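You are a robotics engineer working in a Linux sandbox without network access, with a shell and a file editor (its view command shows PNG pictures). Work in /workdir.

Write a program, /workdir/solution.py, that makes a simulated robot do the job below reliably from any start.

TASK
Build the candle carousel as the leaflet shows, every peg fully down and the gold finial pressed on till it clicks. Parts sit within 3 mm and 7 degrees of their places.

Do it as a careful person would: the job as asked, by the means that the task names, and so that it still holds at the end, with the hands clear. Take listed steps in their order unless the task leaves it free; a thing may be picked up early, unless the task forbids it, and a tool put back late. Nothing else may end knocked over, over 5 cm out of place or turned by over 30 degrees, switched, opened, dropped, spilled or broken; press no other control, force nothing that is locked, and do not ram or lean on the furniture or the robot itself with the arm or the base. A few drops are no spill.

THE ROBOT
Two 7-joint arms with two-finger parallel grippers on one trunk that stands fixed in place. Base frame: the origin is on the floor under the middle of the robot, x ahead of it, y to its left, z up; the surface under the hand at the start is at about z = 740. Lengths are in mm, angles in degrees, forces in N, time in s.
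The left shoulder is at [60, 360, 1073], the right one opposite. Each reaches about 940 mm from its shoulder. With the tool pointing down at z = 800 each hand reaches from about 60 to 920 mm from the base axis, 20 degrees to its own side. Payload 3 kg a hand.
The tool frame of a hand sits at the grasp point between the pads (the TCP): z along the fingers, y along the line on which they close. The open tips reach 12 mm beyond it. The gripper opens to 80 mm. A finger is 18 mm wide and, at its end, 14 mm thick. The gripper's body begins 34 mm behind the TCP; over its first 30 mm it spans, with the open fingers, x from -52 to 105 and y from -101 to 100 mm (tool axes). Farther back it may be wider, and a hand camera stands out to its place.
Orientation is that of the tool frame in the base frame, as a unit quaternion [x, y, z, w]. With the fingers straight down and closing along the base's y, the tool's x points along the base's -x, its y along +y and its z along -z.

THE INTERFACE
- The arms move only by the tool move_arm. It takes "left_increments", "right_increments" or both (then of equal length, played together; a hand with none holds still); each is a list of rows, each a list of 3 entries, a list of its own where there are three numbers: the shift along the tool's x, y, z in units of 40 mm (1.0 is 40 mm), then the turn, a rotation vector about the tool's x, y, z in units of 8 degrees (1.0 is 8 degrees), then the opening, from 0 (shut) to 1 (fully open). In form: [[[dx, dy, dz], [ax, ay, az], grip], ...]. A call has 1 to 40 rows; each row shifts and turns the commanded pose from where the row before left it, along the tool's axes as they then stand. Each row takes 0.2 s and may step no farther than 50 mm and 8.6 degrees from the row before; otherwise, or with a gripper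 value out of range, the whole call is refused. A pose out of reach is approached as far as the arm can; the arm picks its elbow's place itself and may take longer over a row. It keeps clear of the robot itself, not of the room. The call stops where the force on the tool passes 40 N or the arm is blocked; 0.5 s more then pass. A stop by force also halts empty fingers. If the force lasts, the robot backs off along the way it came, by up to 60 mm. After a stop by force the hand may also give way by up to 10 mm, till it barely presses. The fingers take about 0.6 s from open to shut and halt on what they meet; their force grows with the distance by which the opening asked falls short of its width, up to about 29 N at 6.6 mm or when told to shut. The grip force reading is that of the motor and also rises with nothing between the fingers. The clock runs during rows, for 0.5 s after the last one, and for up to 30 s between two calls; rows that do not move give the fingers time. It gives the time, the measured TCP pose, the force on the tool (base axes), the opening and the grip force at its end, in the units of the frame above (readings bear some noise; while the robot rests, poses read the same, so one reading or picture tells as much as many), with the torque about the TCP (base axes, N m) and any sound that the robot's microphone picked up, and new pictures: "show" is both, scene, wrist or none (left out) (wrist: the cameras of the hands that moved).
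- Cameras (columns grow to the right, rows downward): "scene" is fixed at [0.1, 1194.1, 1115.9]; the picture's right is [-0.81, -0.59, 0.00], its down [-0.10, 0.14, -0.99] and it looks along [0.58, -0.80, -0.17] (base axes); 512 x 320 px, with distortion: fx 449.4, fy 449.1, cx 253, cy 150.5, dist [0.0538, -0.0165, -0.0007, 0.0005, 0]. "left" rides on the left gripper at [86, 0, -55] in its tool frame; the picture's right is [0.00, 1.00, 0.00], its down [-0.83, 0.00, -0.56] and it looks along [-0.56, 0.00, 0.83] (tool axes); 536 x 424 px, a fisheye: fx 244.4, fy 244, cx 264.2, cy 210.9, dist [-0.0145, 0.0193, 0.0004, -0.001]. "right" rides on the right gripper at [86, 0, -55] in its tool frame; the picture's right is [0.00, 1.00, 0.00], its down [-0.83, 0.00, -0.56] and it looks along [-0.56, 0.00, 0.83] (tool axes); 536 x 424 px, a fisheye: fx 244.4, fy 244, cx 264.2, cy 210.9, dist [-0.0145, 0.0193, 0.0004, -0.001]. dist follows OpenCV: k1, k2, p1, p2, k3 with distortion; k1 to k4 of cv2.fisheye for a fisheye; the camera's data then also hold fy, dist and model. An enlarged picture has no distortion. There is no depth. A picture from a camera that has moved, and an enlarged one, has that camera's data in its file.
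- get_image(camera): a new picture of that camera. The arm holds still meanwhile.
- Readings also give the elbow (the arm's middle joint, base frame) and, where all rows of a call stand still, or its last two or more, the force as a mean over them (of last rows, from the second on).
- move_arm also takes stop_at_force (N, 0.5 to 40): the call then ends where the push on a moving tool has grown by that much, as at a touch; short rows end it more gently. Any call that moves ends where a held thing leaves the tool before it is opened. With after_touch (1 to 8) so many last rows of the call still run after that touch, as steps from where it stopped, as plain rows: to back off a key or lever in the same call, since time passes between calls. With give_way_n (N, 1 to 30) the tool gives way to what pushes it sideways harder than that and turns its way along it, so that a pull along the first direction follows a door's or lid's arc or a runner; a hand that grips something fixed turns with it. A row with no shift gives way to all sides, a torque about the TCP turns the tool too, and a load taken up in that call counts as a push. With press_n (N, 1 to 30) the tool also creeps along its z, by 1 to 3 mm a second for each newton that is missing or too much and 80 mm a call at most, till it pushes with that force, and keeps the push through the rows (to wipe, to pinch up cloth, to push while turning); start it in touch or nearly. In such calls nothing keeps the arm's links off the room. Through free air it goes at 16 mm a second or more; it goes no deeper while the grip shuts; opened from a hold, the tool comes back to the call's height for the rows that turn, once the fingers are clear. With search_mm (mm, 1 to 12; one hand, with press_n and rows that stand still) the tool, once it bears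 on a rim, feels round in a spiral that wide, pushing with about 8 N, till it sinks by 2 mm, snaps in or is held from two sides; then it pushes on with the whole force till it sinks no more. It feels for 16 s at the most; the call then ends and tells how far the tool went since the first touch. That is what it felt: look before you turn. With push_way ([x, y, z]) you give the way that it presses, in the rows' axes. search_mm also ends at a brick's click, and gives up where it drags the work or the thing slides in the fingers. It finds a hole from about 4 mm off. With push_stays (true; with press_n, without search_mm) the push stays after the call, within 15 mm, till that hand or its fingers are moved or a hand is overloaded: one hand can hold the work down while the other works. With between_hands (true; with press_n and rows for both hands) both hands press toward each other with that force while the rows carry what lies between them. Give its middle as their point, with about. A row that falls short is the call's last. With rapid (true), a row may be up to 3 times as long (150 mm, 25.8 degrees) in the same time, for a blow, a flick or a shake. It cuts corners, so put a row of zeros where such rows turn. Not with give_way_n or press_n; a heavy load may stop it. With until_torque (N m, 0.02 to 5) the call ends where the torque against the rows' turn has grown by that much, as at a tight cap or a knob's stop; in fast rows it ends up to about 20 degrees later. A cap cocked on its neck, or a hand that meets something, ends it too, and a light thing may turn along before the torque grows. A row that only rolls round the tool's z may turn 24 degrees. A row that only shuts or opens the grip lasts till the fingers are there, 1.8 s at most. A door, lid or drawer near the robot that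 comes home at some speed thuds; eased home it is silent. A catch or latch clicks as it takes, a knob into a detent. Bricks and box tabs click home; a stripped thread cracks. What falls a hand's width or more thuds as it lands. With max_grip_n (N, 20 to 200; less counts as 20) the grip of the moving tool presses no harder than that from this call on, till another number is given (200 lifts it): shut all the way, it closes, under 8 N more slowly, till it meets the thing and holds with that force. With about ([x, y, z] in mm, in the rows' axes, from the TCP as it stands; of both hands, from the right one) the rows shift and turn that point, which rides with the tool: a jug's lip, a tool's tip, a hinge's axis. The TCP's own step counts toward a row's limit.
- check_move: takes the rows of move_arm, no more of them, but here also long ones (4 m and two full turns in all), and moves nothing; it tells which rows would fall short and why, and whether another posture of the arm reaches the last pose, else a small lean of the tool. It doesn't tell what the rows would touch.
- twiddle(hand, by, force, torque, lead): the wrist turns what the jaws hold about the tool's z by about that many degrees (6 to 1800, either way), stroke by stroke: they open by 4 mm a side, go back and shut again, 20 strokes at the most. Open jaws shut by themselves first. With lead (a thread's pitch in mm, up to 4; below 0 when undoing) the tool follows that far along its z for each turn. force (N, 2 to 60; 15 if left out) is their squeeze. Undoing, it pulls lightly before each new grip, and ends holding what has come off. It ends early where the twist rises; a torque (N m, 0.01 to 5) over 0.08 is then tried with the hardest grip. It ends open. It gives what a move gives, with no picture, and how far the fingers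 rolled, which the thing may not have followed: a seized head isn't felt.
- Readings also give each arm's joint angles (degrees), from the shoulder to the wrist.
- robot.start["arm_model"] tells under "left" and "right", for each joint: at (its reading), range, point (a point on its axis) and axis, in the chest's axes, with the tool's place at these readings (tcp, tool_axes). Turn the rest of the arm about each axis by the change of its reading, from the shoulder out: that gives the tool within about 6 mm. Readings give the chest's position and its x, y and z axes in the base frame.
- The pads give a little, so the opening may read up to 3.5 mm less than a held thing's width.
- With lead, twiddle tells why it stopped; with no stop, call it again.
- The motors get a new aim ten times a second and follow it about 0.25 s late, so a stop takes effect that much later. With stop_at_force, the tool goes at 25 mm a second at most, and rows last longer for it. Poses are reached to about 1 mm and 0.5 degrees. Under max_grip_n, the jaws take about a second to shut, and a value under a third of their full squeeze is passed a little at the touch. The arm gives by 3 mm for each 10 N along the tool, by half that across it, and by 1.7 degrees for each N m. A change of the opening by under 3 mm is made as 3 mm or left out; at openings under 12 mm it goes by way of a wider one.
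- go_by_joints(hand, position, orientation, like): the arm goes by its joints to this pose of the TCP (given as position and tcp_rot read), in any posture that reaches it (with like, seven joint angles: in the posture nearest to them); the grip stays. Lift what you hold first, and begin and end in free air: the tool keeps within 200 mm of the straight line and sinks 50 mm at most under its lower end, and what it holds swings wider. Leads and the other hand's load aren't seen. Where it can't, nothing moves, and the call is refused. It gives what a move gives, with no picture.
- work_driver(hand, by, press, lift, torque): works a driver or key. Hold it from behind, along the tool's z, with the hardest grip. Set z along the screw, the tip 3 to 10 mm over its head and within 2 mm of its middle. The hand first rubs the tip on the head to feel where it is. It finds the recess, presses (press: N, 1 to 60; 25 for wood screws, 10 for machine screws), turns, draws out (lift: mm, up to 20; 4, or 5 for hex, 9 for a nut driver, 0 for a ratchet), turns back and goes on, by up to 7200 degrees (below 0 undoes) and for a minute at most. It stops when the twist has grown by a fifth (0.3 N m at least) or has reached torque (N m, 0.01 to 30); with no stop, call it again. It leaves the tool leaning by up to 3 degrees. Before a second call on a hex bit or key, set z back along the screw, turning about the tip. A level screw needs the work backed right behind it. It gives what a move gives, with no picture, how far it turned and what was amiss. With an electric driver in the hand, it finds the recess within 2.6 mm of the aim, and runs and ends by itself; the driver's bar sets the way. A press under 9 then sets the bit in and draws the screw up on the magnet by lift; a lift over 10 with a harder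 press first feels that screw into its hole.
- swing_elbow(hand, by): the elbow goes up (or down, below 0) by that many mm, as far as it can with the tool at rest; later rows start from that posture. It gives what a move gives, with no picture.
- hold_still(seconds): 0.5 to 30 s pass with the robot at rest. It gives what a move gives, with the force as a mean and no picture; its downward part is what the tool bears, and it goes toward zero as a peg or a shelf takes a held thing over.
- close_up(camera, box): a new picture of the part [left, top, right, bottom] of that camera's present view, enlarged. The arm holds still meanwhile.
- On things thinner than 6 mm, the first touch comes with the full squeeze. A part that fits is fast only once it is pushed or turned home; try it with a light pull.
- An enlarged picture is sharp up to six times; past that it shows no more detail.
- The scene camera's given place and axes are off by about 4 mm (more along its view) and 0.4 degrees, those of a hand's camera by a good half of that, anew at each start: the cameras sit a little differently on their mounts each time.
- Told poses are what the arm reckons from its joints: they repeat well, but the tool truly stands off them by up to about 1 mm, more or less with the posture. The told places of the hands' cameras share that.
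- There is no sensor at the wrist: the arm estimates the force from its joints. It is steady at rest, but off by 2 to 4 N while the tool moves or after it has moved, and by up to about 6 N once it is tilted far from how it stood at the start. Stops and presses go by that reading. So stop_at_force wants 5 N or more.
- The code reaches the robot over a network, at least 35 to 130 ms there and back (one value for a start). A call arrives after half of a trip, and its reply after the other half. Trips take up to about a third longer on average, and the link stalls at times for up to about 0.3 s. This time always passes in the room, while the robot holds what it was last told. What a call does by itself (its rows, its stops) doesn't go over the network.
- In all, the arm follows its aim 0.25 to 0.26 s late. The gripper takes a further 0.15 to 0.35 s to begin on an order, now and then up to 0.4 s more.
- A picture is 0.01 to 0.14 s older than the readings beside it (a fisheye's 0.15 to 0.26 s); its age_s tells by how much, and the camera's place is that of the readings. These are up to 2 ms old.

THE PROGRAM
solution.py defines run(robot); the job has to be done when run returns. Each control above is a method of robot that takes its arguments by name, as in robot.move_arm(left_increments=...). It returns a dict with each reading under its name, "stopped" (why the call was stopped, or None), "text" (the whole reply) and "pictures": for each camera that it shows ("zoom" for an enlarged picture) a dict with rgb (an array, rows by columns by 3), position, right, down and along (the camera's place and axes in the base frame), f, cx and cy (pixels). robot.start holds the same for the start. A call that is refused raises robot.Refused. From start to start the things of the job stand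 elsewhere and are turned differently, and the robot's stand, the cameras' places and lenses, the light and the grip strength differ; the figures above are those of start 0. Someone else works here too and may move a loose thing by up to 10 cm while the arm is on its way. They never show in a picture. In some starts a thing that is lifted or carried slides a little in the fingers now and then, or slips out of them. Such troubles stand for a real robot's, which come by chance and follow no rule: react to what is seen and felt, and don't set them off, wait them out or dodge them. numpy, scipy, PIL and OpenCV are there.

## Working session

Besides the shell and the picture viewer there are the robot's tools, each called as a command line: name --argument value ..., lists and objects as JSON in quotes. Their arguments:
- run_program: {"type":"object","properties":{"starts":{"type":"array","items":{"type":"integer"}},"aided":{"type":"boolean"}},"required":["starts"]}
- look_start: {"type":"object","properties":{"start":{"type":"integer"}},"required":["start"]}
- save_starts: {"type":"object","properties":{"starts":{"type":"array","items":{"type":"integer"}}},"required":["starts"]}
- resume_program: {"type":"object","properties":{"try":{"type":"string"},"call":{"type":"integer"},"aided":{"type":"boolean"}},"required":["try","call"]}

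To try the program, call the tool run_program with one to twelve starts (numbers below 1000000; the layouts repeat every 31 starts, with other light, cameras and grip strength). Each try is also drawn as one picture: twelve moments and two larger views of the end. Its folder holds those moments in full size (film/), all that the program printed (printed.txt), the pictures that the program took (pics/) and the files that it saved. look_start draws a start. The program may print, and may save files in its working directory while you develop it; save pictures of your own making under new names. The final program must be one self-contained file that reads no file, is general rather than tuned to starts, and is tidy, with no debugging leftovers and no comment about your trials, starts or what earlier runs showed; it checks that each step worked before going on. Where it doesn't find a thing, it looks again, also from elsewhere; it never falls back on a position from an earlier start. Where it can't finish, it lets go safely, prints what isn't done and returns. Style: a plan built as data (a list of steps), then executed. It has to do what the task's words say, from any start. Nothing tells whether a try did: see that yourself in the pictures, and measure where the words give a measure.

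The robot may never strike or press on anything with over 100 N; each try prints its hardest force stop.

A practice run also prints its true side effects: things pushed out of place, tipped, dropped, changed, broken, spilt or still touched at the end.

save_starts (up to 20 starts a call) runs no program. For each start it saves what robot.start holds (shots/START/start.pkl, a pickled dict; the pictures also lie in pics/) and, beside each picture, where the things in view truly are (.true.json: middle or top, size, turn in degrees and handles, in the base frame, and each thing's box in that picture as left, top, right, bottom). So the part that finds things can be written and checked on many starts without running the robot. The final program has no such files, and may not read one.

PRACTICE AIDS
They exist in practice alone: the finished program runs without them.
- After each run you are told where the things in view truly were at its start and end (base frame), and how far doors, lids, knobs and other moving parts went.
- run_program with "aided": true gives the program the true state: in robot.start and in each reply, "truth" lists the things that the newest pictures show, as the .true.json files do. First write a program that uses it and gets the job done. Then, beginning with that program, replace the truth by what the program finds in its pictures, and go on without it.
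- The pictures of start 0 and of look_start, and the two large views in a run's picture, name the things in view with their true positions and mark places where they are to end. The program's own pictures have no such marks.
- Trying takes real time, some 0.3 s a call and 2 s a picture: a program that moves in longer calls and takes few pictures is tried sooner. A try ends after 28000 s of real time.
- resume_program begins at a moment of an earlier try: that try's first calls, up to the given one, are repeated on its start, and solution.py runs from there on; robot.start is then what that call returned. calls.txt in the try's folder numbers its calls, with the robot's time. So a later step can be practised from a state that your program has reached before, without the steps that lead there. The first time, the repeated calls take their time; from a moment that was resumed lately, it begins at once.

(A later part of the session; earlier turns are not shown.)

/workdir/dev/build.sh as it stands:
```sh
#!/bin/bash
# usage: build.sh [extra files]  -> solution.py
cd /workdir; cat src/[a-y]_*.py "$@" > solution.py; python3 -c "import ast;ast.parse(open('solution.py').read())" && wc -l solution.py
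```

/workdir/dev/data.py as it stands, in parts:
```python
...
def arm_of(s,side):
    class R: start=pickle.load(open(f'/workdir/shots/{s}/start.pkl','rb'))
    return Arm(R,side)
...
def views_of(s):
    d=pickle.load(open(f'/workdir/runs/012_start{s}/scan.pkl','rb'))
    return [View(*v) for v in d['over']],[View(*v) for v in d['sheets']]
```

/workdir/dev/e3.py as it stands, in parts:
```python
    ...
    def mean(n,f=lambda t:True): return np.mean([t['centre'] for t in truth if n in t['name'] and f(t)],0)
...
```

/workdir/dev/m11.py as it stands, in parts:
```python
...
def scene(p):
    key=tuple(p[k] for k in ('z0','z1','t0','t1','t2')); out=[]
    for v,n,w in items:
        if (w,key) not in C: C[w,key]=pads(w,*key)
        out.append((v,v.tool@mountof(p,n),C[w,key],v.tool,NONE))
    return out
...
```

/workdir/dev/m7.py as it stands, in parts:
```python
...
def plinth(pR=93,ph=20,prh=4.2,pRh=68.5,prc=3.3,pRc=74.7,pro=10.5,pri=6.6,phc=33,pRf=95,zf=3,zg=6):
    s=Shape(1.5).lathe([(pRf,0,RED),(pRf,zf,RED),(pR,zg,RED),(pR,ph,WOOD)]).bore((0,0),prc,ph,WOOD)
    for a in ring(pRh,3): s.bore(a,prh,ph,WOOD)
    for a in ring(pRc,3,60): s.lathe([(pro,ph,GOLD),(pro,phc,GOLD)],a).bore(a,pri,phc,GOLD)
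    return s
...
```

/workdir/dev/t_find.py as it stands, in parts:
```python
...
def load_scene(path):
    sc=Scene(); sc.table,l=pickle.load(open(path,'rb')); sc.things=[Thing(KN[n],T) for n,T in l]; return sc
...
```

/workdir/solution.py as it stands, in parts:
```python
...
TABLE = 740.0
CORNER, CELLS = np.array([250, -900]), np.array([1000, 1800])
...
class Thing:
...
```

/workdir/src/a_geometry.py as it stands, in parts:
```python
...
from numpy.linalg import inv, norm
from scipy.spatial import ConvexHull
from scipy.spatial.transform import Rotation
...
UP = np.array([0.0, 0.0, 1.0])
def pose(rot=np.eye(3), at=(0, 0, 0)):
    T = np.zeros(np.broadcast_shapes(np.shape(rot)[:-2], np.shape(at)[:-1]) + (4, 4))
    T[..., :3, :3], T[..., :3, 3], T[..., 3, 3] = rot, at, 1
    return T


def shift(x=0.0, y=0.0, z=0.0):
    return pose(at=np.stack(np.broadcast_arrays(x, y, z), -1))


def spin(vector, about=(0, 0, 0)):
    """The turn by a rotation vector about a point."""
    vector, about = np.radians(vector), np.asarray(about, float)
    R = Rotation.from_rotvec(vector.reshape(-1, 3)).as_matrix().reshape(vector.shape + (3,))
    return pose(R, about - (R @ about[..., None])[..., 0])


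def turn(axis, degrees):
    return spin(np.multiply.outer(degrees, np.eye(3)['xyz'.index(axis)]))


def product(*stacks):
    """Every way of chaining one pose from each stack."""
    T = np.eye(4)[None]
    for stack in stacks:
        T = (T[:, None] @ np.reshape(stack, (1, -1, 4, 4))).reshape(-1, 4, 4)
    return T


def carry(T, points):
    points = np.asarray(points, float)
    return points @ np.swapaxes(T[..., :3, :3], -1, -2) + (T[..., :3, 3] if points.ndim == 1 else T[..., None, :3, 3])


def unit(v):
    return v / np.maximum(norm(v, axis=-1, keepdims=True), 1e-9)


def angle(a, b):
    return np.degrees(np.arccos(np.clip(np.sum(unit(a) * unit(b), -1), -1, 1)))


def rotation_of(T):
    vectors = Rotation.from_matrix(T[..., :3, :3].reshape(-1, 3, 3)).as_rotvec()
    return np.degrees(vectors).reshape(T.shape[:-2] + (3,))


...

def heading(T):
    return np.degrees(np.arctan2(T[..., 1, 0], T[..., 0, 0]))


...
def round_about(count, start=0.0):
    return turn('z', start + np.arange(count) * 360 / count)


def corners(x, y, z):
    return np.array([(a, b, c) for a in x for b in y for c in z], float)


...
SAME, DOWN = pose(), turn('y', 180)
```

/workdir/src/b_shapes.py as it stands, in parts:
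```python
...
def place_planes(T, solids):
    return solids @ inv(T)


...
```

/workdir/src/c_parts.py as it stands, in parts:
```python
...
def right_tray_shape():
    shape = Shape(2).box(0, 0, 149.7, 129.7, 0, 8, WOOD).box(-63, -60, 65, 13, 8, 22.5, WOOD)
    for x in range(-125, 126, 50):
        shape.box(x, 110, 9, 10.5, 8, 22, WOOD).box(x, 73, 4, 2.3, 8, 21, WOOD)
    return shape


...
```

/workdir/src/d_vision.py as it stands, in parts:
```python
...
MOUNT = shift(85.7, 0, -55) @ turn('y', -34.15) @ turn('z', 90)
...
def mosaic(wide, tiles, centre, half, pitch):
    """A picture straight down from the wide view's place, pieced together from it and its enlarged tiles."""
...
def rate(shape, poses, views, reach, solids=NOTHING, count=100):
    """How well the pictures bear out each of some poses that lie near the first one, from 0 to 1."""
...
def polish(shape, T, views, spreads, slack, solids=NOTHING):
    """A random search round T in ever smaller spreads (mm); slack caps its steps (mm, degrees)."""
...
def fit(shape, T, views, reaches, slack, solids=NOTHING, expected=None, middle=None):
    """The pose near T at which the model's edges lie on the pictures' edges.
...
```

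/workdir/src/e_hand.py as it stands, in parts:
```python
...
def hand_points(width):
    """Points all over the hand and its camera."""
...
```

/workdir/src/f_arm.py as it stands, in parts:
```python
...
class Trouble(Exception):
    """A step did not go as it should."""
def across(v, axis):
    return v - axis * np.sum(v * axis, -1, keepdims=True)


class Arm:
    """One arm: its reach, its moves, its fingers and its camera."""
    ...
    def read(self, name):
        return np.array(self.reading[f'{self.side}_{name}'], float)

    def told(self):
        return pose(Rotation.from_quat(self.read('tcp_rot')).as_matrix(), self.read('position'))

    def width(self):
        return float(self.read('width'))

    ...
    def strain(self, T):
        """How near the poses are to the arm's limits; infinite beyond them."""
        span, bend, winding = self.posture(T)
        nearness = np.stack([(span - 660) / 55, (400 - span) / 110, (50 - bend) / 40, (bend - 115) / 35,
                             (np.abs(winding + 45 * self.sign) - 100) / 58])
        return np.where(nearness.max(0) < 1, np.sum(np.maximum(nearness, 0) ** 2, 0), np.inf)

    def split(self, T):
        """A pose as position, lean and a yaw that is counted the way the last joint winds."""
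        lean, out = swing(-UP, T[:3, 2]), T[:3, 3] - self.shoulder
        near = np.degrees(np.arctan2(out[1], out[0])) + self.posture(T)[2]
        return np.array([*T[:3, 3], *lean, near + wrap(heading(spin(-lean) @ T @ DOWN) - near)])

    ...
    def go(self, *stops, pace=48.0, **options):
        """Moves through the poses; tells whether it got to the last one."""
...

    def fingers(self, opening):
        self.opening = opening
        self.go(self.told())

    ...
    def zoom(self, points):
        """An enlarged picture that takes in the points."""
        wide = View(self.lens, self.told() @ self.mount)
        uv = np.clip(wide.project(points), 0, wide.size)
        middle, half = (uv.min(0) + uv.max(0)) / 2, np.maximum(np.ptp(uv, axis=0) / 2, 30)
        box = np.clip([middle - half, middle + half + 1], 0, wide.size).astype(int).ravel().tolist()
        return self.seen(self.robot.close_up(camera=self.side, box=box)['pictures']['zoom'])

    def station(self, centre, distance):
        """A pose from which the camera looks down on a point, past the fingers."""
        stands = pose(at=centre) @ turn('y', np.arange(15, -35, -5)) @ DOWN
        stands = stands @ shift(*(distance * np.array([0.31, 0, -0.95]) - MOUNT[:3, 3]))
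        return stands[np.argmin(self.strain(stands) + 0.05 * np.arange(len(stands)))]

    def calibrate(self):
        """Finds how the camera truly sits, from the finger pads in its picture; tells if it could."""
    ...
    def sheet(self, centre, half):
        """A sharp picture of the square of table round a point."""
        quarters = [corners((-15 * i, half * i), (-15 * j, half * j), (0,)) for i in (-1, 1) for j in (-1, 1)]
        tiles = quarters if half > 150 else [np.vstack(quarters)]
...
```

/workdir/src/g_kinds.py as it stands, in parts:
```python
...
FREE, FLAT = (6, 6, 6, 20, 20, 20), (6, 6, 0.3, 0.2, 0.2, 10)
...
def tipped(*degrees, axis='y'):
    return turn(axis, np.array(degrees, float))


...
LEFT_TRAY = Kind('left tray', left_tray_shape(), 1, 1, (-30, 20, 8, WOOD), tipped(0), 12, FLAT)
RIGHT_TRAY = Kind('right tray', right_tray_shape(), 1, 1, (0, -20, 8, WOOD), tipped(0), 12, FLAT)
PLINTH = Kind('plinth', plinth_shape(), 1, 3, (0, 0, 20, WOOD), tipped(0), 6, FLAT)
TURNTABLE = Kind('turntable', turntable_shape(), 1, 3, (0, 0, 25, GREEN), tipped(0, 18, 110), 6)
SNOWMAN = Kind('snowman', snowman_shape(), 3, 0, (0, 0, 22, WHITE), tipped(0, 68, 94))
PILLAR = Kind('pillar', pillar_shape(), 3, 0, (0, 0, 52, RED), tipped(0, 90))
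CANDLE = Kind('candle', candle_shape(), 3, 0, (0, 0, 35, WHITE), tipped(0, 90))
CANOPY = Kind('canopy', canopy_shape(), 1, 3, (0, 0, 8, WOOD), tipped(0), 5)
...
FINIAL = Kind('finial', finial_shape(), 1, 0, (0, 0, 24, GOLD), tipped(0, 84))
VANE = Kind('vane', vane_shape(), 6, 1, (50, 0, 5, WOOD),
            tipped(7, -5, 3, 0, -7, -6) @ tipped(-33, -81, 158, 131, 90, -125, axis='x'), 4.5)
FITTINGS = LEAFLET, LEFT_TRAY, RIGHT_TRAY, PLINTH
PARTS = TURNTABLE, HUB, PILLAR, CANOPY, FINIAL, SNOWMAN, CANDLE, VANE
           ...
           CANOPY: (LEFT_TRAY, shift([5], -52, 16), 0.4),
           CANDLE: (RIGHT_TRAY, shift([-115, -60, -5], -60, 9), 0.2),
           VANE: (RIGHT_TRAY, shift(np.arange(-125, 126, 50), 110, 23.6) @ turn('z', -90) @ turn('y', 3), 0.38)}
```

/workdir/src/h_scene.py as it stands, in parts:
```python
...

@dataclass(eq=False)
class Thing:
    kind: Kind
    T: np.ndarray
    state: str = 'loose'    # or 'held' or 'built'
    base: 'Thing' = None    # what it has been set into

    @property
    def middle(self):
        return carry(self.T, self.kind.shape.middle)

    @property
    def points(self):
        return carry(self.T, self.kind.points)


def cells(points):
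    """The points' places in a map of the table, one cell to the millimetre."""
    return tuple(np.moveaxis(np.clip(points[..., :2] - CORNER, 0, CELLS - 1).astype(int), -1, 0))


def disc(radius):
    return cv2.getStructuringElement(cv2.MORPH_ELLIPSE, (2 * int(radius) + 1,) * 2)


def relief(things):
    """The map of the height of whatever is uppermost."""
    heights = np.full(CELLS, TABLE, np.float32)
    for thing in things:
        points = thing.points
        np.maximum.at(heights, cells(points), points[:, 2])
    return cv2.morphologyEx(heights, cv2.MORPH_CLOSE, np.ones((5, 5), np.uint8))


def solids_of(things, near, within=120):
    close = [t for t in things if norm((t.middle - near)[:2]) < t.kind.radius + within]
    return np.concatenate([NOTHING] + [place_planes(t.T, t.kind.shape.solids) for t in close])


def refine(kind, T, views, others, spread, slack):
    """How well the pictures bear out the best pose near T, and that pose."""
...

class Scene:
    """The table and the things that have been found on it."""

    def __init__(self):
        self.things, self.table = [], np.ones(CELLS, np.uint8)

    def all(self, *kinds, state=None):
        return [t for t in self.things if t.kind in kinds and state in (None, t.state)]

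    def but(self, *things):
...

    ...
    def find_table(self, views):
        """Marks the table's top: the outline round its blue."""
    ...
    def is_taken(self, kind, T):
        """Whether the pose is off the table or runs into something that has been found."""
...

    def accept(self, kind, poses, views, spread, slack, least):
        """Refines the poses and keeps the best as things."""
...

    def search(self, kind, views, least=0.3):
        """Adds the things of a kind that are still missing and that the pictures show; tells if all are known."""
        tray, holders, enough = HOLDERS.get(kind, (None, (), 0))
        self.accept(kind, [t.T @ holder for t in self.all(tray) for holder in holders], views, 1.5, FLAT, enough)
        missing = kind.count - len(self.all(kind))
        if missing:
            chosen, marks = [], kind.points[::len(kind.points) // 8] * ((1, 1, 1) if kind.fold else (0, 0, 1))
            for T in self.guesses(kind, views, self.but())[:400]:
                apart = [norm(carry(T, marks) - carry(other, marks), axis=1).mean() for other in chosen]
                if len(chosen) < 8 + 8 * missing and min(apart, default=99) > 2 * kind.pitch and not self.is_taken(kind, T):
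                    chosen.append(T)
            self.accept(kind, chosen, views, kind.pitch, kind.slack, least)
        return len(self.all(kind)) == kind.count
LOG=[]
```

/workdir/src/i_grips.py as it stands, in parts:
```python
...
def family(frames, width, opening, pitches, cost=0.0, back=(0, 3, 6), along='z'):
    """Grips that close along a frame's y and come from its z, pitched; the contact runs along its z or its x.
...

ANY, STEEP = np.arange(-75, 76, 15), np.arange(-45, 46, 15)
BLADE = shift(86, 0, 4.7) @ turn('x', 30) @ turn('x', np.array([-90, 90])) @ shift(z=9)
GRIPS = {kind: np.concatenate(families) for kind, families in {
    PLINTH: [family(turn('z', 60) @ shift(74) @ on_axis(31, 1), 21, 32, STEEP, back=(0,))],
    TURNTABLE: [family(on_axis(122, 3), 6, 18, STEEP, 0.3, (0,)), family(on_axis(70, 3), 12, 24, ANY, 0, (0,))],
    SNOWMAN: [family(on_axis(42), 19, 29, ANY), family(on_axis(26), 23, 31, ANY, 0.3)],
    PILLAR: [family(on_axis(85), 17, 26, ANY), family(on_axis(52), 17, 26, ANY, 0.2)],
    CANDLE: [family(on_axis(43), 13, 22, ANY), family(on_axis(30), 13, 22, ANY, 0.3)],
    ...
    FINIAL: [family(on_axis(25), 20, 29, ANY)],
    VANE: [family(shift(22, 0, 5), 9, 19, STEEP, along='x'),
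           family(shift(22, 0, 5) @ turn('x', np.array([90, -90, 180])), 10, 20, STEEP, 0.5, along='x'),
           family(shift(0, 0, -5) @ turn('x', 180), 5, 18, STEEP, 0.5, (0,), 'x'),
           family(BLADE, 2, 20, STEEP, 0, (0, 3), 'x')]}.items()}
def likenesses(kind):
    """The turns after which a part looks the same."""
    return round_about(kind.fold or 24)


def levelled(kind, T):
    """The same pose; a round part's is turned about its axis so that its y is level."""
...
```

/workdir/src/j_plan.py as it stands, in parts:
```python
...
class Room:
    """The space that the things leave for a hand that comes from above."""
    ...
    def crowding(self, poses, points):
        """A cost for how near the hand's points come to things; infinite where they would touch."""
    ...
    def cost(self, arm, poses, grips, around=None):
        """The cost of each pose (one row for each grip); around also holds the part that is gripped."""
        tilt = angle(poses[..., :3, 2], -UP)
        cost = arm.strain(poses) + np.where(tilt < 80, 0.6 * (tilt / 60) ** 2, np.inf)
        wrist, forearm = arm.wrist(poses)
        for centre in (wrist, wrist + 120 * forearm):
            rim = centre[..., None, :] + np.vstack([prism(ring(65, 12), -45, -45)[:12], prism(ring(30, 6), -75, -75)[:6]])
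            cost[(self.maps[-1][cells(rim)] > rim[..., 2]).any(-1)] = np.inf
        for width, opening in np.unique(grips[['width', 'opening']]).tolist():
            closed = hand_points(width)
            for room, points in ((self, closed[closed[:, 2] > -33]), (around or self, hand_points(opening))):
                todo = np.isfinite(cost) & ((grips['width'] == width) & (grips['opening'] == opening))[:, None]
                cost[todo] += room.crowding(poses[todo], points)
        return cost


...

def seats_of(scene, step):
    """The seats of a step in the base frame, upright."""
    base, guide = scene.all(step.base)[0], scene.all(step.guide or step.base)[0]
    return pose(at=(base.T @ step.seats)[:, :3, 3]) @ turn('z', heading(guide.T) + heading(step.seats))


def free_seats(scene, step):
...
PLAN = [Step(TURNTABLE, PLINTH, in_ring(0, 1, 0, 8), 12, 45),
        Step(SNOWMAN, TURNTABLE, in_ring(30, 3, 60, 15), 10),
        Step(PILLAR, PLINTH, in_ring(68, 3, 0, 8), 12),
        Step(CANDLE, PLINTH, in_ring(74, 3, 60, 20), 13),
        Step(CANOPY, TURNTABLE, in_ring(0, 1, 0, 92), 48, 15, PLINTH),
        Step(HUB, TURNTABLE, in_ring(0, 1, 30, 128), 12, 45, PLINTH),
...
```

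```bash
cd /workdir; python3 - <<'E'
s=open('src/a_geometry.py').read()
s=s.replace("from scipy.spatial import ConvexHull","from scipy.optimize import linear_sum_assignment\nfrom scipy.spatial import ConvexHull, cKDTree")
s=s.replace('''def heading(T):''','''def apart(A, B):
    """The distance and the angle between poses."""
    between = inv(A) @ B
    return norm(between[..., :3, 3], axis=-1), norm(rotation_of(between), axis=-1)


def heading(T):''')
s=s.rstrip('\n')+'\n'
open('src/a_geometry.py','w').write(s)
s=open('src/h_scene.py').read()
s=s.replace("apart = [norm(carry(T, marks)","gaps = [norm(carry(T, marks)").replace("min(apart, default=99)","min(gaps, default=99)")
s=s.replace('''    def search(self, kind, views, least=0.3):''','''    def review(self, thing, views):
        """Corrects a thing's pose from close pictures; drops it and tells so if it is not there."""
        kind, others = thing.kind, self.but(thing)
        score, thing.T = refine(kind, thing.T, views, others, 2, FREE)
        LOG.append((kind.name, score, thing.T, 'review'))
        if score < 0.45 or (kind is VANE and thing.T[2, 2] < 0.99):
            guesses = [T for T in self.guesses(kind, views, others) if norm(carry(T, kind.shape.middle) - thing.middle) < 30]
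            rated = [refine(kind, T, views, others, kind.pitch, FREE) for T in distinct(kind, guesses, 10)]
            score, thing.T = max(rated + [(score, thing.T)], key=lambda pair: pair[0])
            LOG.append((kind.name, score, thing.T, 'again'))
        if score < 0.3:
            self.things.remove(thing)
            return False
        thing.T = fit(kind.shape, thing.T, views, (0.5, 0.3), FREE, solids_of(others, thing.middle))
        return True

    def search(self, kind, views, least=0.27):''')
a=s.index("            chosen, marks = [],"); b=s.index("        return len(self.all(kind)) == kind.count")
s=s[:a]+'''            guesses = (T for T in self.guesses(kind, views, self.but())[:400] if not self.is_taken(kind, T))
            self.accept(kind, distinct(kind, guesses, 8 + 8 * missing), views, kind.pitch, kind.slack, least)
'''+s[b:]
s=s.replace('''class Scene:''','''def distinct(kind, poses, count):
    """The first so many of the poses that differ from each other."""
    chosen, marks = [], kind.points[::len(kind.points) // 8] * ((1, 1, 1) if kind.fold else (0, 0, 1))
    for T in poses:
        if all(norm(carry(T, marks) - carry(other, marks), axis=1).mean() > 2 * kind.pitch for other in chosen):
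            chosen.append(T)
        if len(chosen) == count:
            break
    return chosen


class Scene:''')
open('src/h_scene.py','w').write(s)

s=open('src/i_grips.py').read()
s=s.replace('''    VANE: [family(shift(22, 0, 5), 9, 19, STEEP, along='x'),
           family(shift(22, 0, 5) @ turn('x', np.array([90, -90, 180])), 10, 20, STEEP, 0.5, along='x'),
''','''    VANE: [family(on_bar(0), 9, 19, STEEP, 0, along='x'),
           family(on_bar(-9, 9), 10, 22, STEEP, 0.7, along='x'),
           family(on_bar(-18, 18), 11, 24, STEEP, 1.8, along='x'),
           family(on_bar(90, -90, 180), 10, 21, STEEP, 0.5, along='x'),
''')
s=s.replace('''ANY, STEEP =''','''def on_bar(*rolls):
    return shift(22, 0, 5) @ tipped(*rolls, axis='x')


ANY, STEEP =''')
s=s.replace("turn('x', 30) @ turn('x', np.array([-90, 90])) @ shift(z=9)","tipped(-60, 120, axis='x') @ shift(z=9) @ tipped(0, 20, -20, axis='x')[:, None]")
open('src/i_grips.py','w').write(s)

s=open('src/j_plan.py').read()
a=s.index("@dataclass(eq=False)\nclass Option"); b=s.index("def seats_of(")
s=s[:a]+'''@dataclass(eq=False)
class Grasp:
    thing: Thing
    arm: Arm
    grip: np.void
    tool: np.ndarray
    seat: np.ndarray = None    # the seat that it is meant for


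def hands_clear(between, first, second):
    """Whether one hand keeps clear of another at each of some poses in that other's axes."""
    clear = np.ones(len(between), bool)
    for own, others, gap in ((-35, -35, 5), (-35, -300, 14), (-300, -300, 5)):
        pass
    for fingers, gap in ((True, 5), (False, 16)):
        tree = cKDTree(first[(first[:, 2] > -33) == fingers])
        for back in (0, 20):
            distance = tree.query(carry(between[clear] @ shift(z=-back), second), distance_upper_bound=30)[0]
            clear[clear] = (distance > gap + 11 * (second[:, 2] < -33)).all(1)
    return clear


class Planner:
    """Weighs the ways to take the parts of a step and to set them in, for the scene as it stands."""

    def __init__(self, scene, arms, step):
        self.scene, self.arms, self.step, self.room = scene, arms, step, Room(scene.but())
        self.grips, self.seats = GRIPS[step.kind], free_seats(scene, step)
        self.setting_costs = cache(lambda arm: self.settings(arm, self.grips)[0])

    def settings(self, arm, grips):
        """For each grip and free seat, the least cost of setting the part in, and the part's pose then."""
        poses = product(self.seats, likenesses(self.step.kind))
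        tools = poses[None] @ grips['tool'][:, None]
        low_camera = np.maximum(30 - tools[..., 2, :3] @ MOUNT[:3, 3], 0) / 60
        cost = (self.room.cost(arm, tools, grips) + low_camera).reshape(len(grips), len(self.seats), -1)
        return cost.min(2), self.seats @ likenesses(self.step.kind)[cost.argmin(2)]

    def takings(self, arm, thing, last):
        """For each grip, the least cost of taking the thing with it, and the tool's pose then."""
        tools = product(levelled(thing.kind, thing.T), likenesses(thing.kind))[None] @ self.grips['tool'][:, None]
        cost = Room(self.scene.but(thing)).cost(arm, tools, self.grips, self.room) + self.grips['cost'][:, None]
        if last:
            cost += np.minimum(apart(last.tool, tools)[1] / 40, 1.5) if last.arm is arm else 1.5
        return cost.min(1), tools[np.arange(len(tools)), cost.argmin(1)]

    def choose(self, things, last=None):
        """The best grasp that leaves a seat for each of the other things; it keeps near the last one, if given."""
        takings = [[self.takings(arm, thing, last if last and last.thing is thing else None) for arm in self.arms]
                   for thing in things]
        taking, tools = (np.array([[pair[k] for pair in row] for row in takings]) for k in (0, 1))
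        total = taking[..., None] + np.array([self.setting_costs(arm) for arm in self.arms])
        best = np.minimum(total.min((1, 2)), 30)
        pairs = sorted(zip(*linear_sum_assignment(best ** 2)), key=lambda pair: best[pair])
        for t, s in sorted(pairs, key=lambda pair: not last or things[pair[0]] is not last.thing):
            if best[t, s] < 30:
                a, g = np.unravel_index(total[t, ..., s].argmin(), taking[t].shape)
                return Grasp(things[t], self.arms[a], self.grips[g], tools[t, a, g], self.seats[s])
        for flat in np.argsort(taking, axis=None)[:min(40, np.isfinite(taking).sum())]:
            t, a, g = np.unravel_index(flat, taking.shape)
            if self.handover(self.arms[a], self.grips[g]):
                return Grasp(things[t], self.arms[a], self.grips[g], tools[t, a, g])
        return None

    def seat_for(self, arm, grip, wanted):
        """The pose in which to set in a part that is held so, in the wanted seat if that can be done."""
        (cost,), (poses,) = self.settings(arm, np.array([grip]))
        cost = cost + (0 if wanted is None else 3 * (apart(poses, wanted)[0] > 9))
        return poses[cost.argmin()] if np.isfinite(cost.min()) else None

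    def handover(self, giver, grip):
        """The giver's pose and the other hand's grip for passing a part on, so that it can be set in."""
        taker = self.arms[giver is self.arms[0]]
        cost = self.setting_costs(taker).min(1) + self.grips['cost']
        own = np.vstack([hand_points(grip['width']), hand_points(grip['opening'])])
        best = np.inf, None
        for g in np.argsort(cost)[:np.isfinite(cost).sum()]:
            if cost[g] + 1 > best[0]:
                break
            taken = self.grips[[g] * len(likenesses(self.step.kind))]
            taken['tool'] = likenesses(self.step.kind) @ taken['tool']
            between = inv(grip['tool']) @ taken['tool']
            for k in np.flatnonzero(hands_clear(between, own, hand_points(self.grips[g]['opening']))):
                tools = MEETINGS @ between[k]
                facing = unit(tools[:, :3, 2] - MEETINGS[:, :3, 2])[:, 1] * giver.sign
                total = (cost[g] + giver.strain(MEETINGS) + taker.strain(tools) + taker.strain(tools @ shift(z=-70))
                         + 4 * (1 - facing) + np.where((facing > 0.6) & (tools[:, 2, 2] < 0.2), 0, np.inf))
                if total.min() < best[0]:
                    best = total.min(), (MEETINGS[total.argmin()], taken[k])
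        return best[1]


MEETINGS = product(shift(470, 0, 1010), spin(np.array([(x, y, 0) for x in range(-90, 91, 15) for y in range(-45, 46, 15)])),
                   round_about(24), DOWN)


'''+s[b:]
s=s.replace('''    for own, others, gap in ((-35, -35, 5), (-35, -300, 14), (-300, -300, 5)):
        pass
''','')
open('src/j_plan.py','w').write(s)
E
cat > dev/t_plan.py <<'E'
exec(open('dev/t_find.py').read().split("if __name__")[0])
for s in map(int,sys.argv[1:]):
    sc=load_scene(f'/tmp/scene{s}.pkl'); arms=[arm_of(s,k) for k in ('left','right')]
    pl=sc.all(PLINTH)[0]; 
    p=pl.T[:2,3]; mid=np.mean([t.T[1,3] for t in sc.all(LEFT_TRAY,RIGHT_TRAY)]); y=np.clip(0,mid-50,mid+50); pl.T[:2,3]=min(p[0],60+np.sqrt(745**2-(360+abs(y))**2)),y
    line=f'{s} {pl.T[:2,3].round()}:'; t0=time.time()
    for step in PLAN:
        line+=f' | {step.kind.name[:4]}'
        while things:=sc.all(step.kind,state='loose'):
            P=Planner(sc,arms,step); G=P.choose(things)
            if G and G.seat is not None:
                t=G.thing; seat=P.seat_for(G.arm,G.grip,G.seat)
                line+=f' {G.arm.side[0]}{angle(G.tool[:3,2],-UP):.0f}/{angle((seat@G.grip["tool"])[:3,2],-UP):.0f}'+(f'w{G.grip["width"]}' if step.kind is VANE else '')
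            elif G:
                t=G.thing; seat=P.seats[0]; line+=f' HAND{G.arm.side[0]}w{G.grip["width"]}t{angle(t.T[:3,2],UP):.0f}'
            else:
                t=things[0]; seat=P.seats[0]; line+=f' NONE{t.middle.round()}t{angle(t.T[:3,2],UP):.0f}'+''.join(f'({P.takings(a,t,None)[0].min():.1f})' for a in arms)
            t.T=seat; t.state='built'
    print(line,f'{time.time()-t0:.0f}s',flush=True)
E
export OMP_NUM_THREADS=1; (python3 dev/t_plan.py 0 1 2 4 6 10) > /tmp/a.txt 2>&1 &  (python3 dev/t_plan.py 11 18 21 23 27 29) > /tmp/b.txt 2>&1; wait; cat /tmp/a.txt /tmp/b.txt
```

```text
0 [689.  39.]: | turn l30/30 | snow l59/60 l61/60 r59/60 | pill l0/0 l15/15 l0/0 | cand r15/15 r15/15 NONE[933. -75. 758.]t83(inf)(inf) | cano l0/0 | hub r15/15 | fini NONE[ 763. -164.  758.]t86(inf)(inf) | vane r33/30w9 r18/15w9 r18/15w9 l3/0w9 r17/9w10 r20/17w10 12s
1 [683.   0.]: | turn l15/15 | snow l61/60 l18/75 NONE[580. 292. 749.]t99(2.3)(2.4) | pill l0/0 l0/0 l15/15 | cand r16/15 r1/0 NONE[ 938. -149.  756.]t88(inf)(inf) | cano l0/0 | hub r1/0 | fini r6/75 | vane r19/15w9 r19/15w9 r19/15w9 r34/30w9 r21/17w10 NONE[ 581. -224.  745.]t31(inf)(inf) 12s
2 [641. 107.]: | turn l42/60 | snow l59/60 l58/60 NONE[706. 399. 756.]t82(1.7)(inf) | pill l0/0 l15/15 l0/0 | cand l15/15 r0/0 r1/0 | cano l1/0 | hub r15/15 | fini r8/75 | vane l33/30w9 r33/30w9 r18/15w9 r18/18w11 HANDrw2t84 NONE[719. -37. 747.]t24(inf)(inf) 12s
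4 [706.  11.]: | turn l30/30 | snow l59/60 NONE[883. 151. 754.]t94(inf)(inf) NONE[696. 281. 756.]t90(2.4)(inf) | pill l0/0 l15/15 l15/15 | cand r15/15 r0/0 NONE[ 927. -134.  760.]t100(inf)(inf) | cano l0/0 | hub r15/15 | fini r32/30 | vane r19/15w9 r19/15w9 r19/15w9 r21/17w10 NONE[ 711. -166.  765.]t4(inf)(inf) NONE[ 587. -159.  756.]t25(inf)(inf) 11s
6 [691.   0.]: | turn l0/0 | snow r60/60 l60/60 l60/60 | pill l15/15 l15/15 l15/15 | cand r15/15 l15/15 NONE[825. -90. 759.]t90(inf)(inf) | cano l0/0 | hub r15/15 | fini r8/75 | vane r19/15w9 r18/15w9 r33/30w9 NONE[ 522. -408.  747.]t30(inf)(inf) NONE[ 565. -118.  750.]t73(inf)(inf) NONE[ 477. -205.  748.]t35(inf)(inf) 14s
10 [631.   0.]: | turn l3/15 | snow l60/60 r58/60 l45/45 | pill l15/15 l15/15 l15/15 | cand r15/15 r45/45 r3/0 | cano l1/0 | hub r0/0 | fini r6/75 | vane r33/30w9 r18/15w9 r33/30w9 r18/15w9 NONE[ 616. -186.  753.]t31(inf)(inf) NONE[ 517. -456.  749.]t80(inf)(inf) 12s
11 [712.   0.]: | turn l15/15 | snow l60/60 l60/60 NONE[729. 331. 758.]t93(inf)(inf) | pill l0/0 l15/15 l15/15 | cand r16/15 r1/0 NONE[ 924. -139.  749.]t91(inf)(inf) | cano l0/0 | hub r15/15 | fini r8/75 | vane r19/15w9 r34/30w9 r19/15w9 r19/15w9 r11/18w11 HANDrw10t82 11s
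18 [689.   0.]: | turn l13/30 | snow r60/60 l60/60 l48/45 | pill l0/0 l15/15 l15/15 | cand r16/15 r16/15 r0/0 | cano l0/0 | hub r15/15 | fini r20/60 | vane r19/15w9 r19/15w9 r19/15w9 r34/30w9 NONE[ 584. -227.  741.]t39(inf)(inf) NONE[ 860. -445.  748.]t81(inf)(inf) 11s
21 [712.   0.]: | turn l30/30 | snow l60/60 NONE[849. 368. 780.]t1(0.9)(inf) NONE[828. 378. 759.]t92(inf)(inf) | pill l1/0 l14/15 l14/15 | cand r0/0 r0/0 NONE[ 976. -185.  751.]t95(inf)(inf) | cano l1/0 | hub r30/30 | fini NONE[ 777. -245.  757.]t84(inf)(inf) | vane r33/30w9 r20/17w10 r19/18w11 r14/23w11 NONE[ 921. -253.  764.]t3(inf)(inf) NONE[ 637. -296.  749.]t77(inf)(inf) 11s
23 [712.   0.]: | turn l0/0 | snow l60/60 l59/60 r60/60 | pill l0/0 l15/15 l15/15 | cand r15/15 r15/15 NONE[ 936. -168.  759.]t82(inf)(inf) | cano l0/0 | hub r17/30 | fini r5/75 | vane r18/15w9 r18/15w9 r33/30w9 r20/17w10 r9/23w11 NONE[ 561. -255.  751.]t57(inf)(inf) 10s
27 [690.   0.]: | turn l0/0 | snow l60/60 r60/60 NONE[596. 347. 761.]t59(inf)(inf) | pill l15/15 l15/15 l15/15 | cand l15/15 r0/0 NONE[ 830. -110.  758.]t90(inf)(inf) | cano l0/0 | hub r0/0 | fini NONE[670. -90. 752.]t81(inf)(inf) | vane r18/15w9 r18/15w9 r18/15w9 NONE[ 590. -389.  750.]t28(inf)(inf) NONE[ 611. -236.  757.]t82(inf)(inf) NONE[ 533. -132.  747.]t31(inf)(inf) 12sbash:  3760 Killed                     ( python3 dev/t_plan.py 11 18 21 23 27 29 ) > /tmp/b.txt 2>&1
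```

```bash
cd /workdir; cat > dev/m1.py <<'E'
exec(open('dev/t_find.py').read().split("if __name__")[0])
for s in (0,2,10,18,29):
    over,V=views_of(s); sc=load_scene(f'/tmp/scene{s}.pkl')
    T=sc.all(RIGHT_TRAY)[0].T
    print([(round(float(x),2),(inv(T)@P)[:3,3].round(1).tolist()) for h in shift([-115,-65,-15],-60,9) for x,P in [refine(CANDLE,T@h,V[3:5],sc.all(*FITTINGS),4,(6,6,1,.2,.2,10))]])
E
python3 dev/m1.py
cat > src/k_work.py <<'E'


# ---------------------------------------------------------------- the work

def raised(T, height):
    return shift(z=height) @ T


def round_of(point, radius):
    return point + corners(*[(-radius, radius)] * 3)


class Workshop:
    """The two arms at the table."""

    def __init__(self, robot):
        self.scene, self.arms = Scene(), [Arm(robot, 'left'), Arm(robot, 'right')]

    def other(self, arm):
        return self.arms[arm is self.arms[0]]

    # Getting about

    def fly(self, arm, T):
        """Up, across over everything, and down to a pose."""
        here = arm.told()
        a, b = (raised(P, max(here[2, 3], T[2, 3]) - P[2, 3]) for P in (here, T))
        rise = max(0, Room(self.scene.but()).rise(arm.line(a, b, 20), arm.points()) + 20)
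        a, b = raised(a, rise), raised(b, rise)
        if not arm.go(a, a, b, b, T, T):
            raise Trouble(f'the {arm.side} hand did not get to its place')

    def park(self, arm):
        T = shift(380, 480 * arm.sign, 1080) @ DOWN
        if norm((arm.told() - T)[:3, 3]) > 20:
            self.fly(arm, T)

    def travel(self, arm, T):
        self.park(self.other(arm))
        self.fly(arm, T)

    def look(self, arm, T, region):
        """Two close pictures of a region, from either side of a pose or as near above it as there is room."""
        aside = 22 * unit(across(T[:3, 1], UP))
        stands = pose(at=np.outer((1, 0, -1), aside)) @ T
        rise = max(0, Room(self.scene.but()).rise(stands, arm.points()) + 3)
        if norm((arm.told() - stands[2])[:3, 3]) < norm((arm.told() - stands[0])[:3, 3]):
            stands = stands[::-1]
        first, _, second = raised(stands, rise)
        if apart(arm.told(), first)[0] < 45 and apart(arm.told(), first)[1] < 8 and arm.told()[2, 3] > first[2, 3] - 3:
            arm.go(first, first, first)
        else:
            self.travel(arm, first)
        views = [arm.zoom(region)]
        arm.go(second, second, second, pace=24)
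        return views + [arm.zoom(region)]

    # Finding things

    def sheets(self, arm, centre, half, places=(100, -100)):
        views, centre = [], np.array([*centre[:2], TABLE + 8])
        for aside in places:
            self.travel(arm, arm.station(centre + (0, aside * arm.sign, 0), 390))
            views.append(arm.sheet(centre, half))
        return views

    def survey(self):
        """Finds the table, what stands on it and the parts."""
        scene, views = self.scene, []
        for arm in self.arms:
            here = arm.told()
            arm.go(raised(here, max(0, 1080 - here[2, 3])), arm.station(np.array([700, 250 * arm.sign, TABLE]), 460))
            arm.calibrate()
            views.append(mosaic(arm.view(), [], np.array([700, 150 * arm.sign, TABLE + 8]), 450, 1.5))
        scene.find_table(views)
        for kind in FITTINGS:
            scene.search(kind, views, 0.15)
        boards, (plinth,) = sorted(scene.all(LEFT_TRAY, RIGHT_TRAY), key=lambda t: t.T[1, 3]), scene.all(PLINTH)
        for arm, tray, board in zip(self.arms[::-1], (RIGHT_TRAY, LEFT_TRAY), boards):
            views = self.sheets(arm, board.T[:3, 3], 250)
            scene.things.remove(board)
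            scene.accept(tray, product(board.T, FLIPS), views, 3, FLAT, 0.2)
            for kind in PARTS:
                if (kind in (TURNTABLE, PILLAR, CANOPY, SNOWMAN)) == (tray is LEFT_TRAY):
                    scene.search(kind, views)
        views = self.sheets(arm, plinth.T[:3, 3], 150, (100,))
        scene.things.remove(plinth)
        scene.accept(PLINTH, product(plinth.T, round_about(12)[:4]), views, 3, FLAT, 0.2)

    def draw_near(self):
        """Slides the plinth by a cup to where both arms reach all round it."""
        scene, (plinth,) = self.scene, self.scene.all(PLINTH)
        others = Room(scene.but(plinth)).maps[0] > TABLE + 1
        free = cv2.distanceTransform(np.uint8(~others), cv2.DIST_L2, 5)
        on_table = cv2.distanceTransform(scene.table, cv2.DIST_L2, 5)
        moves = np.mgrid[-170:41:5, -150:151:5, 0:1].reshape(3, -1).T
        track = plinth.T[:3, 3] + moves[:, None] * np.linspace(0, 1, 12)[:, None]
        beyond = np.max([norm((track[:, -1] - arm.shoulder)[:, :2], axis=1) for arm in self.arms], 0) - 745
        cost = np.maximum(beyond, 0) + 0.1 * norm(moves, axis=1) + 0.3 * np.maximum(125 - free[cells(track[:, -1])], 0)
        room = min(102, free[cells(plinth.T[:3, 3])])
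        cost[(free[cells(track)].min(1) < room) | (on_table[cells(track[:, -1])] < 97)] = np.inf
        move = pose(at=moves[cost.argmin()])
        if beyond[norm(moves, axis=1).argmin()] < 15 or not np.isfinite(cost.min()) or norm(move[:3, 3]) < 10:
            return
        grips, ways = GRIPS[PLINTH], []
        tools = (plinth.T @ likenesses(PLINTH))[None] @ grips['tool'][:, None]
        for arm in self.arms:
            cost = Room(scene.but(plinth)).cost(arm, tools, grips, Room(scene.but()))
            cost = cost + Room(scene.but(plinth)).cost(arm, move @ tools, grips)
            ways.append((cost.min(), arm, inv(plinth.T) @ tools.reshape(-1, 4, 4)[cost.argmin()]))
        cost, arm, grip = min(ways, key=lambda way: way[0])
        arm.fingers(32)
        views = self.look(arm, raised(plinth.T @ grip, 45), round_of(carry(plinth.T @ grip, (0, 0, 0)), 45))
        plinth.T = refine(PLINTH, plinth.T, views, scene.but(plinth), 2, FLAT)[1]
        tool = plinth.T @ grip
        arm.go(raised(tool, 25), raised(tool, 25))
        arm.go(tool, stop_at_force=8)
        arm.fingers(0)
        arm.go(move @ arm.told(), pace=12)
        plinth.T = pose(at=(arm.told() - tool)[:3, 3] * (1, 1, 0)) @ plinth.T
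        arm.fingers(32)
        arm.go(raised(arm.told(), 30), pace=15)

    # Taking

    def fetch(self, step):
        """Takes up a part for the step; gives the grasp."""
        grasp = None
        for _ in range(6):
            last, grasp = grasp, Planner(self.scene, self.arms, step).choose(self.scene.all(step.kind, state='loose'), grasp)
            if grasp is None:
                raise Trouble(f'no way to take a {step.kind.name}')
            arm, thing = grasp.arm, grasp.thing
            if last and last.thing is thing and last.arm is arm and apart(last.tool, grasp.tool)[1] < 35:
                return self.take(grasp)
            arm.fingers(grasp.grip['opening'] + 10)
            views = self.look(arm, raised(grasp.tool, 45), np.vstack([round_of(p, 8) for p in thing.points[::20]]))
            if not self.scene.review(thing, views):
                raise Trouble(f'the {step.kind.name} is gone')
        raise Trouble(f'the {step.kind.name} could not be made out')

    def take(self, grasp):
        arm, thing, tool = grasp.arm, grasp.thing, grasp.tool
        arm.opening = grasp.grip['opening']
        over = raised(tool, arm.told()[2, 3] - tool[2, 3])
        if apart(arm.told(), over)[1] > 5:
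            self.fly(arm, over)
        arm.go(over, over, raised(tool, 28), pace=24)
        arm.go(tool, tool, stop_at_force=8)
        miss = carry(inv(tool), arm.told()[:3, 3])
        if norm(miss) < 3:
            arm.fingers(0)
        if abs(arm.width() - grasp.grip['width']) > 4:
            arm.fingers(grasp.grip['opening'])
            arm.go(over, pace=15)
            raise Trouble(f'the fingers missed the {thing.kind.name}')
        arm.load, thing.state = thing, 'held'
        arm.grip = inv(thing.T) @ tool @ shift(miss[0], 0, miss[2])
        arm.go(raised(arm.told(), 16), pace=8)
        arm.go(over, over, pace=24)
        self.check_grip(arm)
        return grasp

    def check_grip(self, arm, view=None):
        """Sees how the part sits in the fingers."""
        kind = arm.load.kind
        view = view or arm.zoom(carry(arm.told() @ inv(arm.grip), kind.points))
        expected, pivot = view.tool @ inv(arm.grip), arm.grip[:3, 3]
        T = fit(kind.shape, expected, [view], (1.5, 1, 0.6, 0.4, 0.3), (0.15, 0.15, 0.3, 2, 2, 2), middle=pivot)
        score = rate(kind.shape, T[None], [view], 0.4, count=300)[0]
        LOG.append((kind.name, score, inv(expected) @ T, 'grip'))
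        arm.grip, arm.load.T = inv(T) @ view.tool, T

    # Setting in

    def review_base(self, step, views):
        base = self.scene.all(step.base)[0]
        arm = next(arm for arm in self.arms if arm.load)
        for view in views:
            view.hand = np.concatenate([view.hand, place_planes(view.tool @ inv(arm.grip), step.kind.shape.solids)])
        solids = solids_of(self.scene.but(base), base.middle)
        T = polish(base.kind.shape, base.T, views, (3, 2, 1.4, 1, 0.7), (6, 6, 1, 0.2, 0.2, 10), solids)
        T = fit(base.kind.shape, T, views, (1, 0.6, 0.4, 0.3), (2, 2, 1, 0.2, 0.2, 5), solids)
        LOG.append((base.kind.name, rate(base.kind.shape, T[None], views, 0.4, solids, 300)[0], inv(base.T) @ T, 'base'))
        self.scene.move(base, T)

    def set_in(self, arm, step, seat):
        thing = arm.load
        mouth = carry(seat, (0, 0, thing.kind.points[:, 2].min() + step.depth))
        above = raised(seat, step.depth + step.gap)
        views = self.look(arm, above @ arm.grip, np.vstack([round_of(mouth, 28), carry(above, thing.kind.points)]))
        self.check_grip(arm, views[-1])
        before = seats_of(self.scene, step)
        self.review_base(step, views)
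        k = apart(before, seat)[0].argmin()
        seat = seats_of(self.scene, step)[k] @ inv(before[k]) @ seat
        tool = seat @ arm.grip
        over = raised(tool, arm.told()[2, 3] - tool[2, 3])
        arm.go(over, over, raised(tool, step.depth + 3), pace=24)
        arm.settle(raised(tool, step.depth + 3))
        arm.go(raised(tool, -3), stop_at_force=8)
        LOG.append((thing.kind.name, 0, pose(at=(arm.told() - tool)[:3, 3]), 'down'))
        if arm.told()[2, 3] - tool[2, 3] > 2:
            arm.go(arm.told(), arm.told(), press_n=10, search_mm=3, push_way=(-arm.told()[2, :3]).tolist())
            LOG.append((thing.kind.name, 0, pose(at=(arm.told() - tool)[:3, 3]), 'searched'))
        if thing.kind is FINIAL:
            arm.go(raised(arm.told(), -12), stop_at_force=30)
        arm.fingers(min(arm.width() + 10, 80))
        arm.load, thing.state, thing.T, thing.base = None, 'built', seat, self.scene.all(step.base)[0]
        arm.go(raised(arm.told(), 30), pace=15)
        view = arm.zoom(thing.points)
        heights = np.arange(-3, 14, 0.5)
        scores = rate(thing.kind.shape, raised(seat, heights), [view], 0.4, solids_of(self.scene.but(thing), mouth), 300)
        LOG.append((thing.kind.name, scores.max(), shift(z=heights[scores.argmax()]), 'check'))

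    def build(self, step):
        while len(self.scene.all(step.kind, state='built')) < step.kind.count:
            grasp = self.fetch(step)
            arm, grip = grasp.arm, grasp.grip.copy()
            grip['tool'] = arm.grip
            seat = Planner(self.scene, self.arms, step).seat_for(arm, grip, grasp.seat)
            if seat is None:
                raise Trouble('no seat')
            self.set_in(arm, step, seat)
E
python3 - <<'E'
s=open('/workdir/src/f_arm.py').read()
s=s.replace('''    def fingers(self''','''    def settle(self, T):
        """Comes to a pose as exactly as the arm will."""
        for _ in range(4):
            if norm((self.told() - T)[:2, 3]) > 0.2:
                self.go(T, T)

    def fingers(self''')
open('/workdir/src/f_arm.py','w').write(s)
s=open('/workdir/src/j_plan.py').read()
s=s.replace('''                todo = np.isfinite(cost) & ((grips['width'] == width) & (grips['opening'] == opening))[:, None]
                cost[todo] += room.crowding(poses[todo], points)
''','''                todo = np.isfinite(cost) & ((grips['width'] == width) & (grips['opening'] == opening))[:, None]
                batches = np.array_split(poses[todo], 1 + todo.sum() // 200)
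                cost[todo] += np.concatenate([room.crowding(batch, points) for batch in batches])
''')
open('/workdir/src/j_plan.py','w').write(s)
E
```

```text
[(0.68, [-115.2, -59.2, 7.5]), (0.58, [-65.2, -59.7, 9.4]), (0.59, [-15.3, -60.0, 7.8])]
[(0.52, [-116.1, -59.4, 9.8]), (0.53, [-65.2, -61.9, 5.9]), (0.53, [-15.1, -61.0, 7.6])]
[(0.63, [-114.5, -60.1, 8.7]), (0.58, [-64.5, -60.2, 9.2]), (0.55, [-14.5, -59.5, 9.1])]
[(0.66, [-115.2, -59.0, 6.9]), (0.68, [-64.5, -59.3, 6.1]), (0.61, [-14.3, -59.5, 7.0])]
[(0.63, [-115.5, -59.5, 8.5]), (0.69, [-65.0, -60.4, 8.6]), (0.66, [-14.9, -60.2, 8.3])]
```

```bash
cd /workdir; sed -i 's/CANDLE: (RIGHT_TRAY, shift(\[-115, -60, -5\], -60, 9)/CANDLE: (RIGHT_TRAY, shift([-115, -65, -15], -60, 8.5)/' src/g_kinds.py; sed -i 's/box(-63, -60, 65, 13, 8, 22.5, WOOD)/box(-65, -60, 63, 13, 8, 22, WOOD)/' src/c_parts.py
cat > dev/dbg.py <<'E'


# ---- dev hooks
import pickle, traceback, base64, zlib, time
np.set_printoptions(precision=2, suppress=True, linewidth=200)
RESUME = None
#RESUME#
KN = {k.name: k for k in FITTINGS + PARTS}
class Spy:
    def __init__(s, robot): s.r, s.n, s.start, s.Refused = robot, 0, robot.start, robot.Refused
    def __getattr__(s, name):
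        def call(**kw):
            out = getattr(s.r, name)(**kw); s.n += 1
            if 'truth' in out: s.truth = out['truth']
            if name == 'move_arm' or name == 'hold_still':
                side = 'left' if 'left_increments' in kw else 'right'; opts = {k: v for k, v in kw.items() if 'incr' not in k and k != 'push_way'}
                snd = [f'{k}={out[k]}' for k in out if 'sound' in k or 'heard' in k]
                log(f"  #{s.n} t{out['t']} {side[0]} n{len(kw.get(side + '_increments', []))} {np.array(out[side + '_position'])} F{np.array(out[side + '_ft_force'])} w{out[side + '_width']} {opts or ''} {out['stopped'] or ''} {' '.join(snd)}", 2)
                if 'search_mm' in kw or snd or out['stopped']: log('     ' + out['text'].replace('\n', ' | ')[:900], 3)
            return out
        return call
def log(text, level=1):
    open('log.txt', 'a').write(f'{level} {text}\n')
class Log(list):
    def append(s, x):
        n, score, T, tag = x
        if tag is not False: log(f'    {tag if tag is not True else "found"} {n} {score:.2f} {T[:3, 3]} {rotation_of(T).round(1)}')
LOG = Log()
def state_of(w):
    th = w.scene.things; ix = lambda t: None if t is None else th.index(t)
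    return dict(table=np.packbits(w.scene.table), things=[(t.kind.name, t.T, t.state, ix(t.base)) for t in th],
                arms=[(a.mount, a.opening, ix(a.load), a.grip) for a in w.arms])
def restore(w, d):
    w.scene.table = np.unpackbits(d['table']).reshape(CELLS); th = w.scene.things = [Thing(KN[n], T, st) for n, T, st, b in d['things']]
    for t, r in zip(th, d['things']): t.base = None if r[3] is None else th[r[3]]
    for a, (m, o, l, g) in zip(w.arms, d['arms']): a.mount, a.opening, a.load, a.grip = m, o, None if l is None else th[l], g
def hook(w, spy):
    def checkpoint(name):
        real = getattr(Workshop, name)
        def f(self, *a, **k):
            pickle.dump(state_of(w), open(f'cp{spy.n}.pkl', 'wb')); log(f'CP {spy.n} {name} {[x.kind.name for x in a if hasattr(x, "kind")]} real {time.time() - T0:.0f}')
            return real(self, *a, **k)
        setattr(Workshop, name, f)
    for name in ('fetch', 'draw_near', 'set_in', 'hand_over', 'inspect'):
        if hasattr(Workshop, name): checkpoint(name)
    for name in ('zoom', 'sheet'):
        def wrap_(real):
            def f(self, *a):
                v = real(self, *a)
                pickle.dump((dict(v.picture, rgb=np.uint8(np.clip(v.picture['rgb'], 0, 255))), v.T, v.hand, v.tool, self.side, state_of(w) if hasattr(w.scene, 'table') else None), open(f'v{spy.n}{"s" if v.tool is None else ""}.pkl', 'wb'))
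                log(f'  #{spy.n} picture', 2); return v
            return f
        setattr(Arm, name, wrap_(getattr(Arm, name)))
T0 = time.time()
def run(robot):
    spy = Spy(robot); w = Workshop(spy); hook(w, spy)
    try:
        if RESUME:
            spy.n, d = pickle.loads(zlib.decompress(base64.b64decode(RESUME))); restore(w, d)
        else:
            w.survey()
        if not w.scene.all(*PARTS, state='built') and not w.scene.all(*PARTS, state='held'): w.draw_near()
        for step in PLAN:
            try: w.build(step)
            except Trouble as e:
                log(f'TROUBLE {e}'); print('TROUBLE', e, spy.n)
                if any(a.load for a in w.arms): break
        for a in w.arms: w.park(a)
    except Exception:
        log(traceback.format_exc()); print(traceback.format_exc()[-600:])
    pickle.dump(state_of(w), open('end.pkl', 'wb')); print('built', len(w.scene.all(*PARTS, state='built')), 'real', round(time.time() - T0))
E
cat > dev/resume.py <<'E'
import sys,pickle,zlib,base64,subprocess
# usage: resume.py run_dir call [extra]  -> solution.py with the checkpoint embedded
d=pickle.load(open(f'/workdir/runs/{sys.argv[1]}/cp{sys.argv[2]}.pkl','rb'))
s=open('/workdir/dev/dbg.py').read().replace('#RESUME#','RESUME = '+repr(base64.b64encode(zlib.compress(pickle.dumps((int(sys.argv[2]),d))))))
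open('/tmp/dbg_r.py','w').write(s); subprocess.run(['/workdir/dev/build.sh','/tmp/dbg_r.py']+sys.argv[3:])
E
dev/build.sh dev/dbg.py; head -5 runs/012_start0/calls.txt; tail -3 runs/012_start0/calls.txt
```

```text
1497 solution.py
1 2.0 s move_arm
2 3.2 s move_arm
3 3.3 s close_up
4 4.9 s move_arm
5 5.0 s get_image
41 43.1 s get_image
42 43.2 s close_up
43 47.0 s move_arm
```

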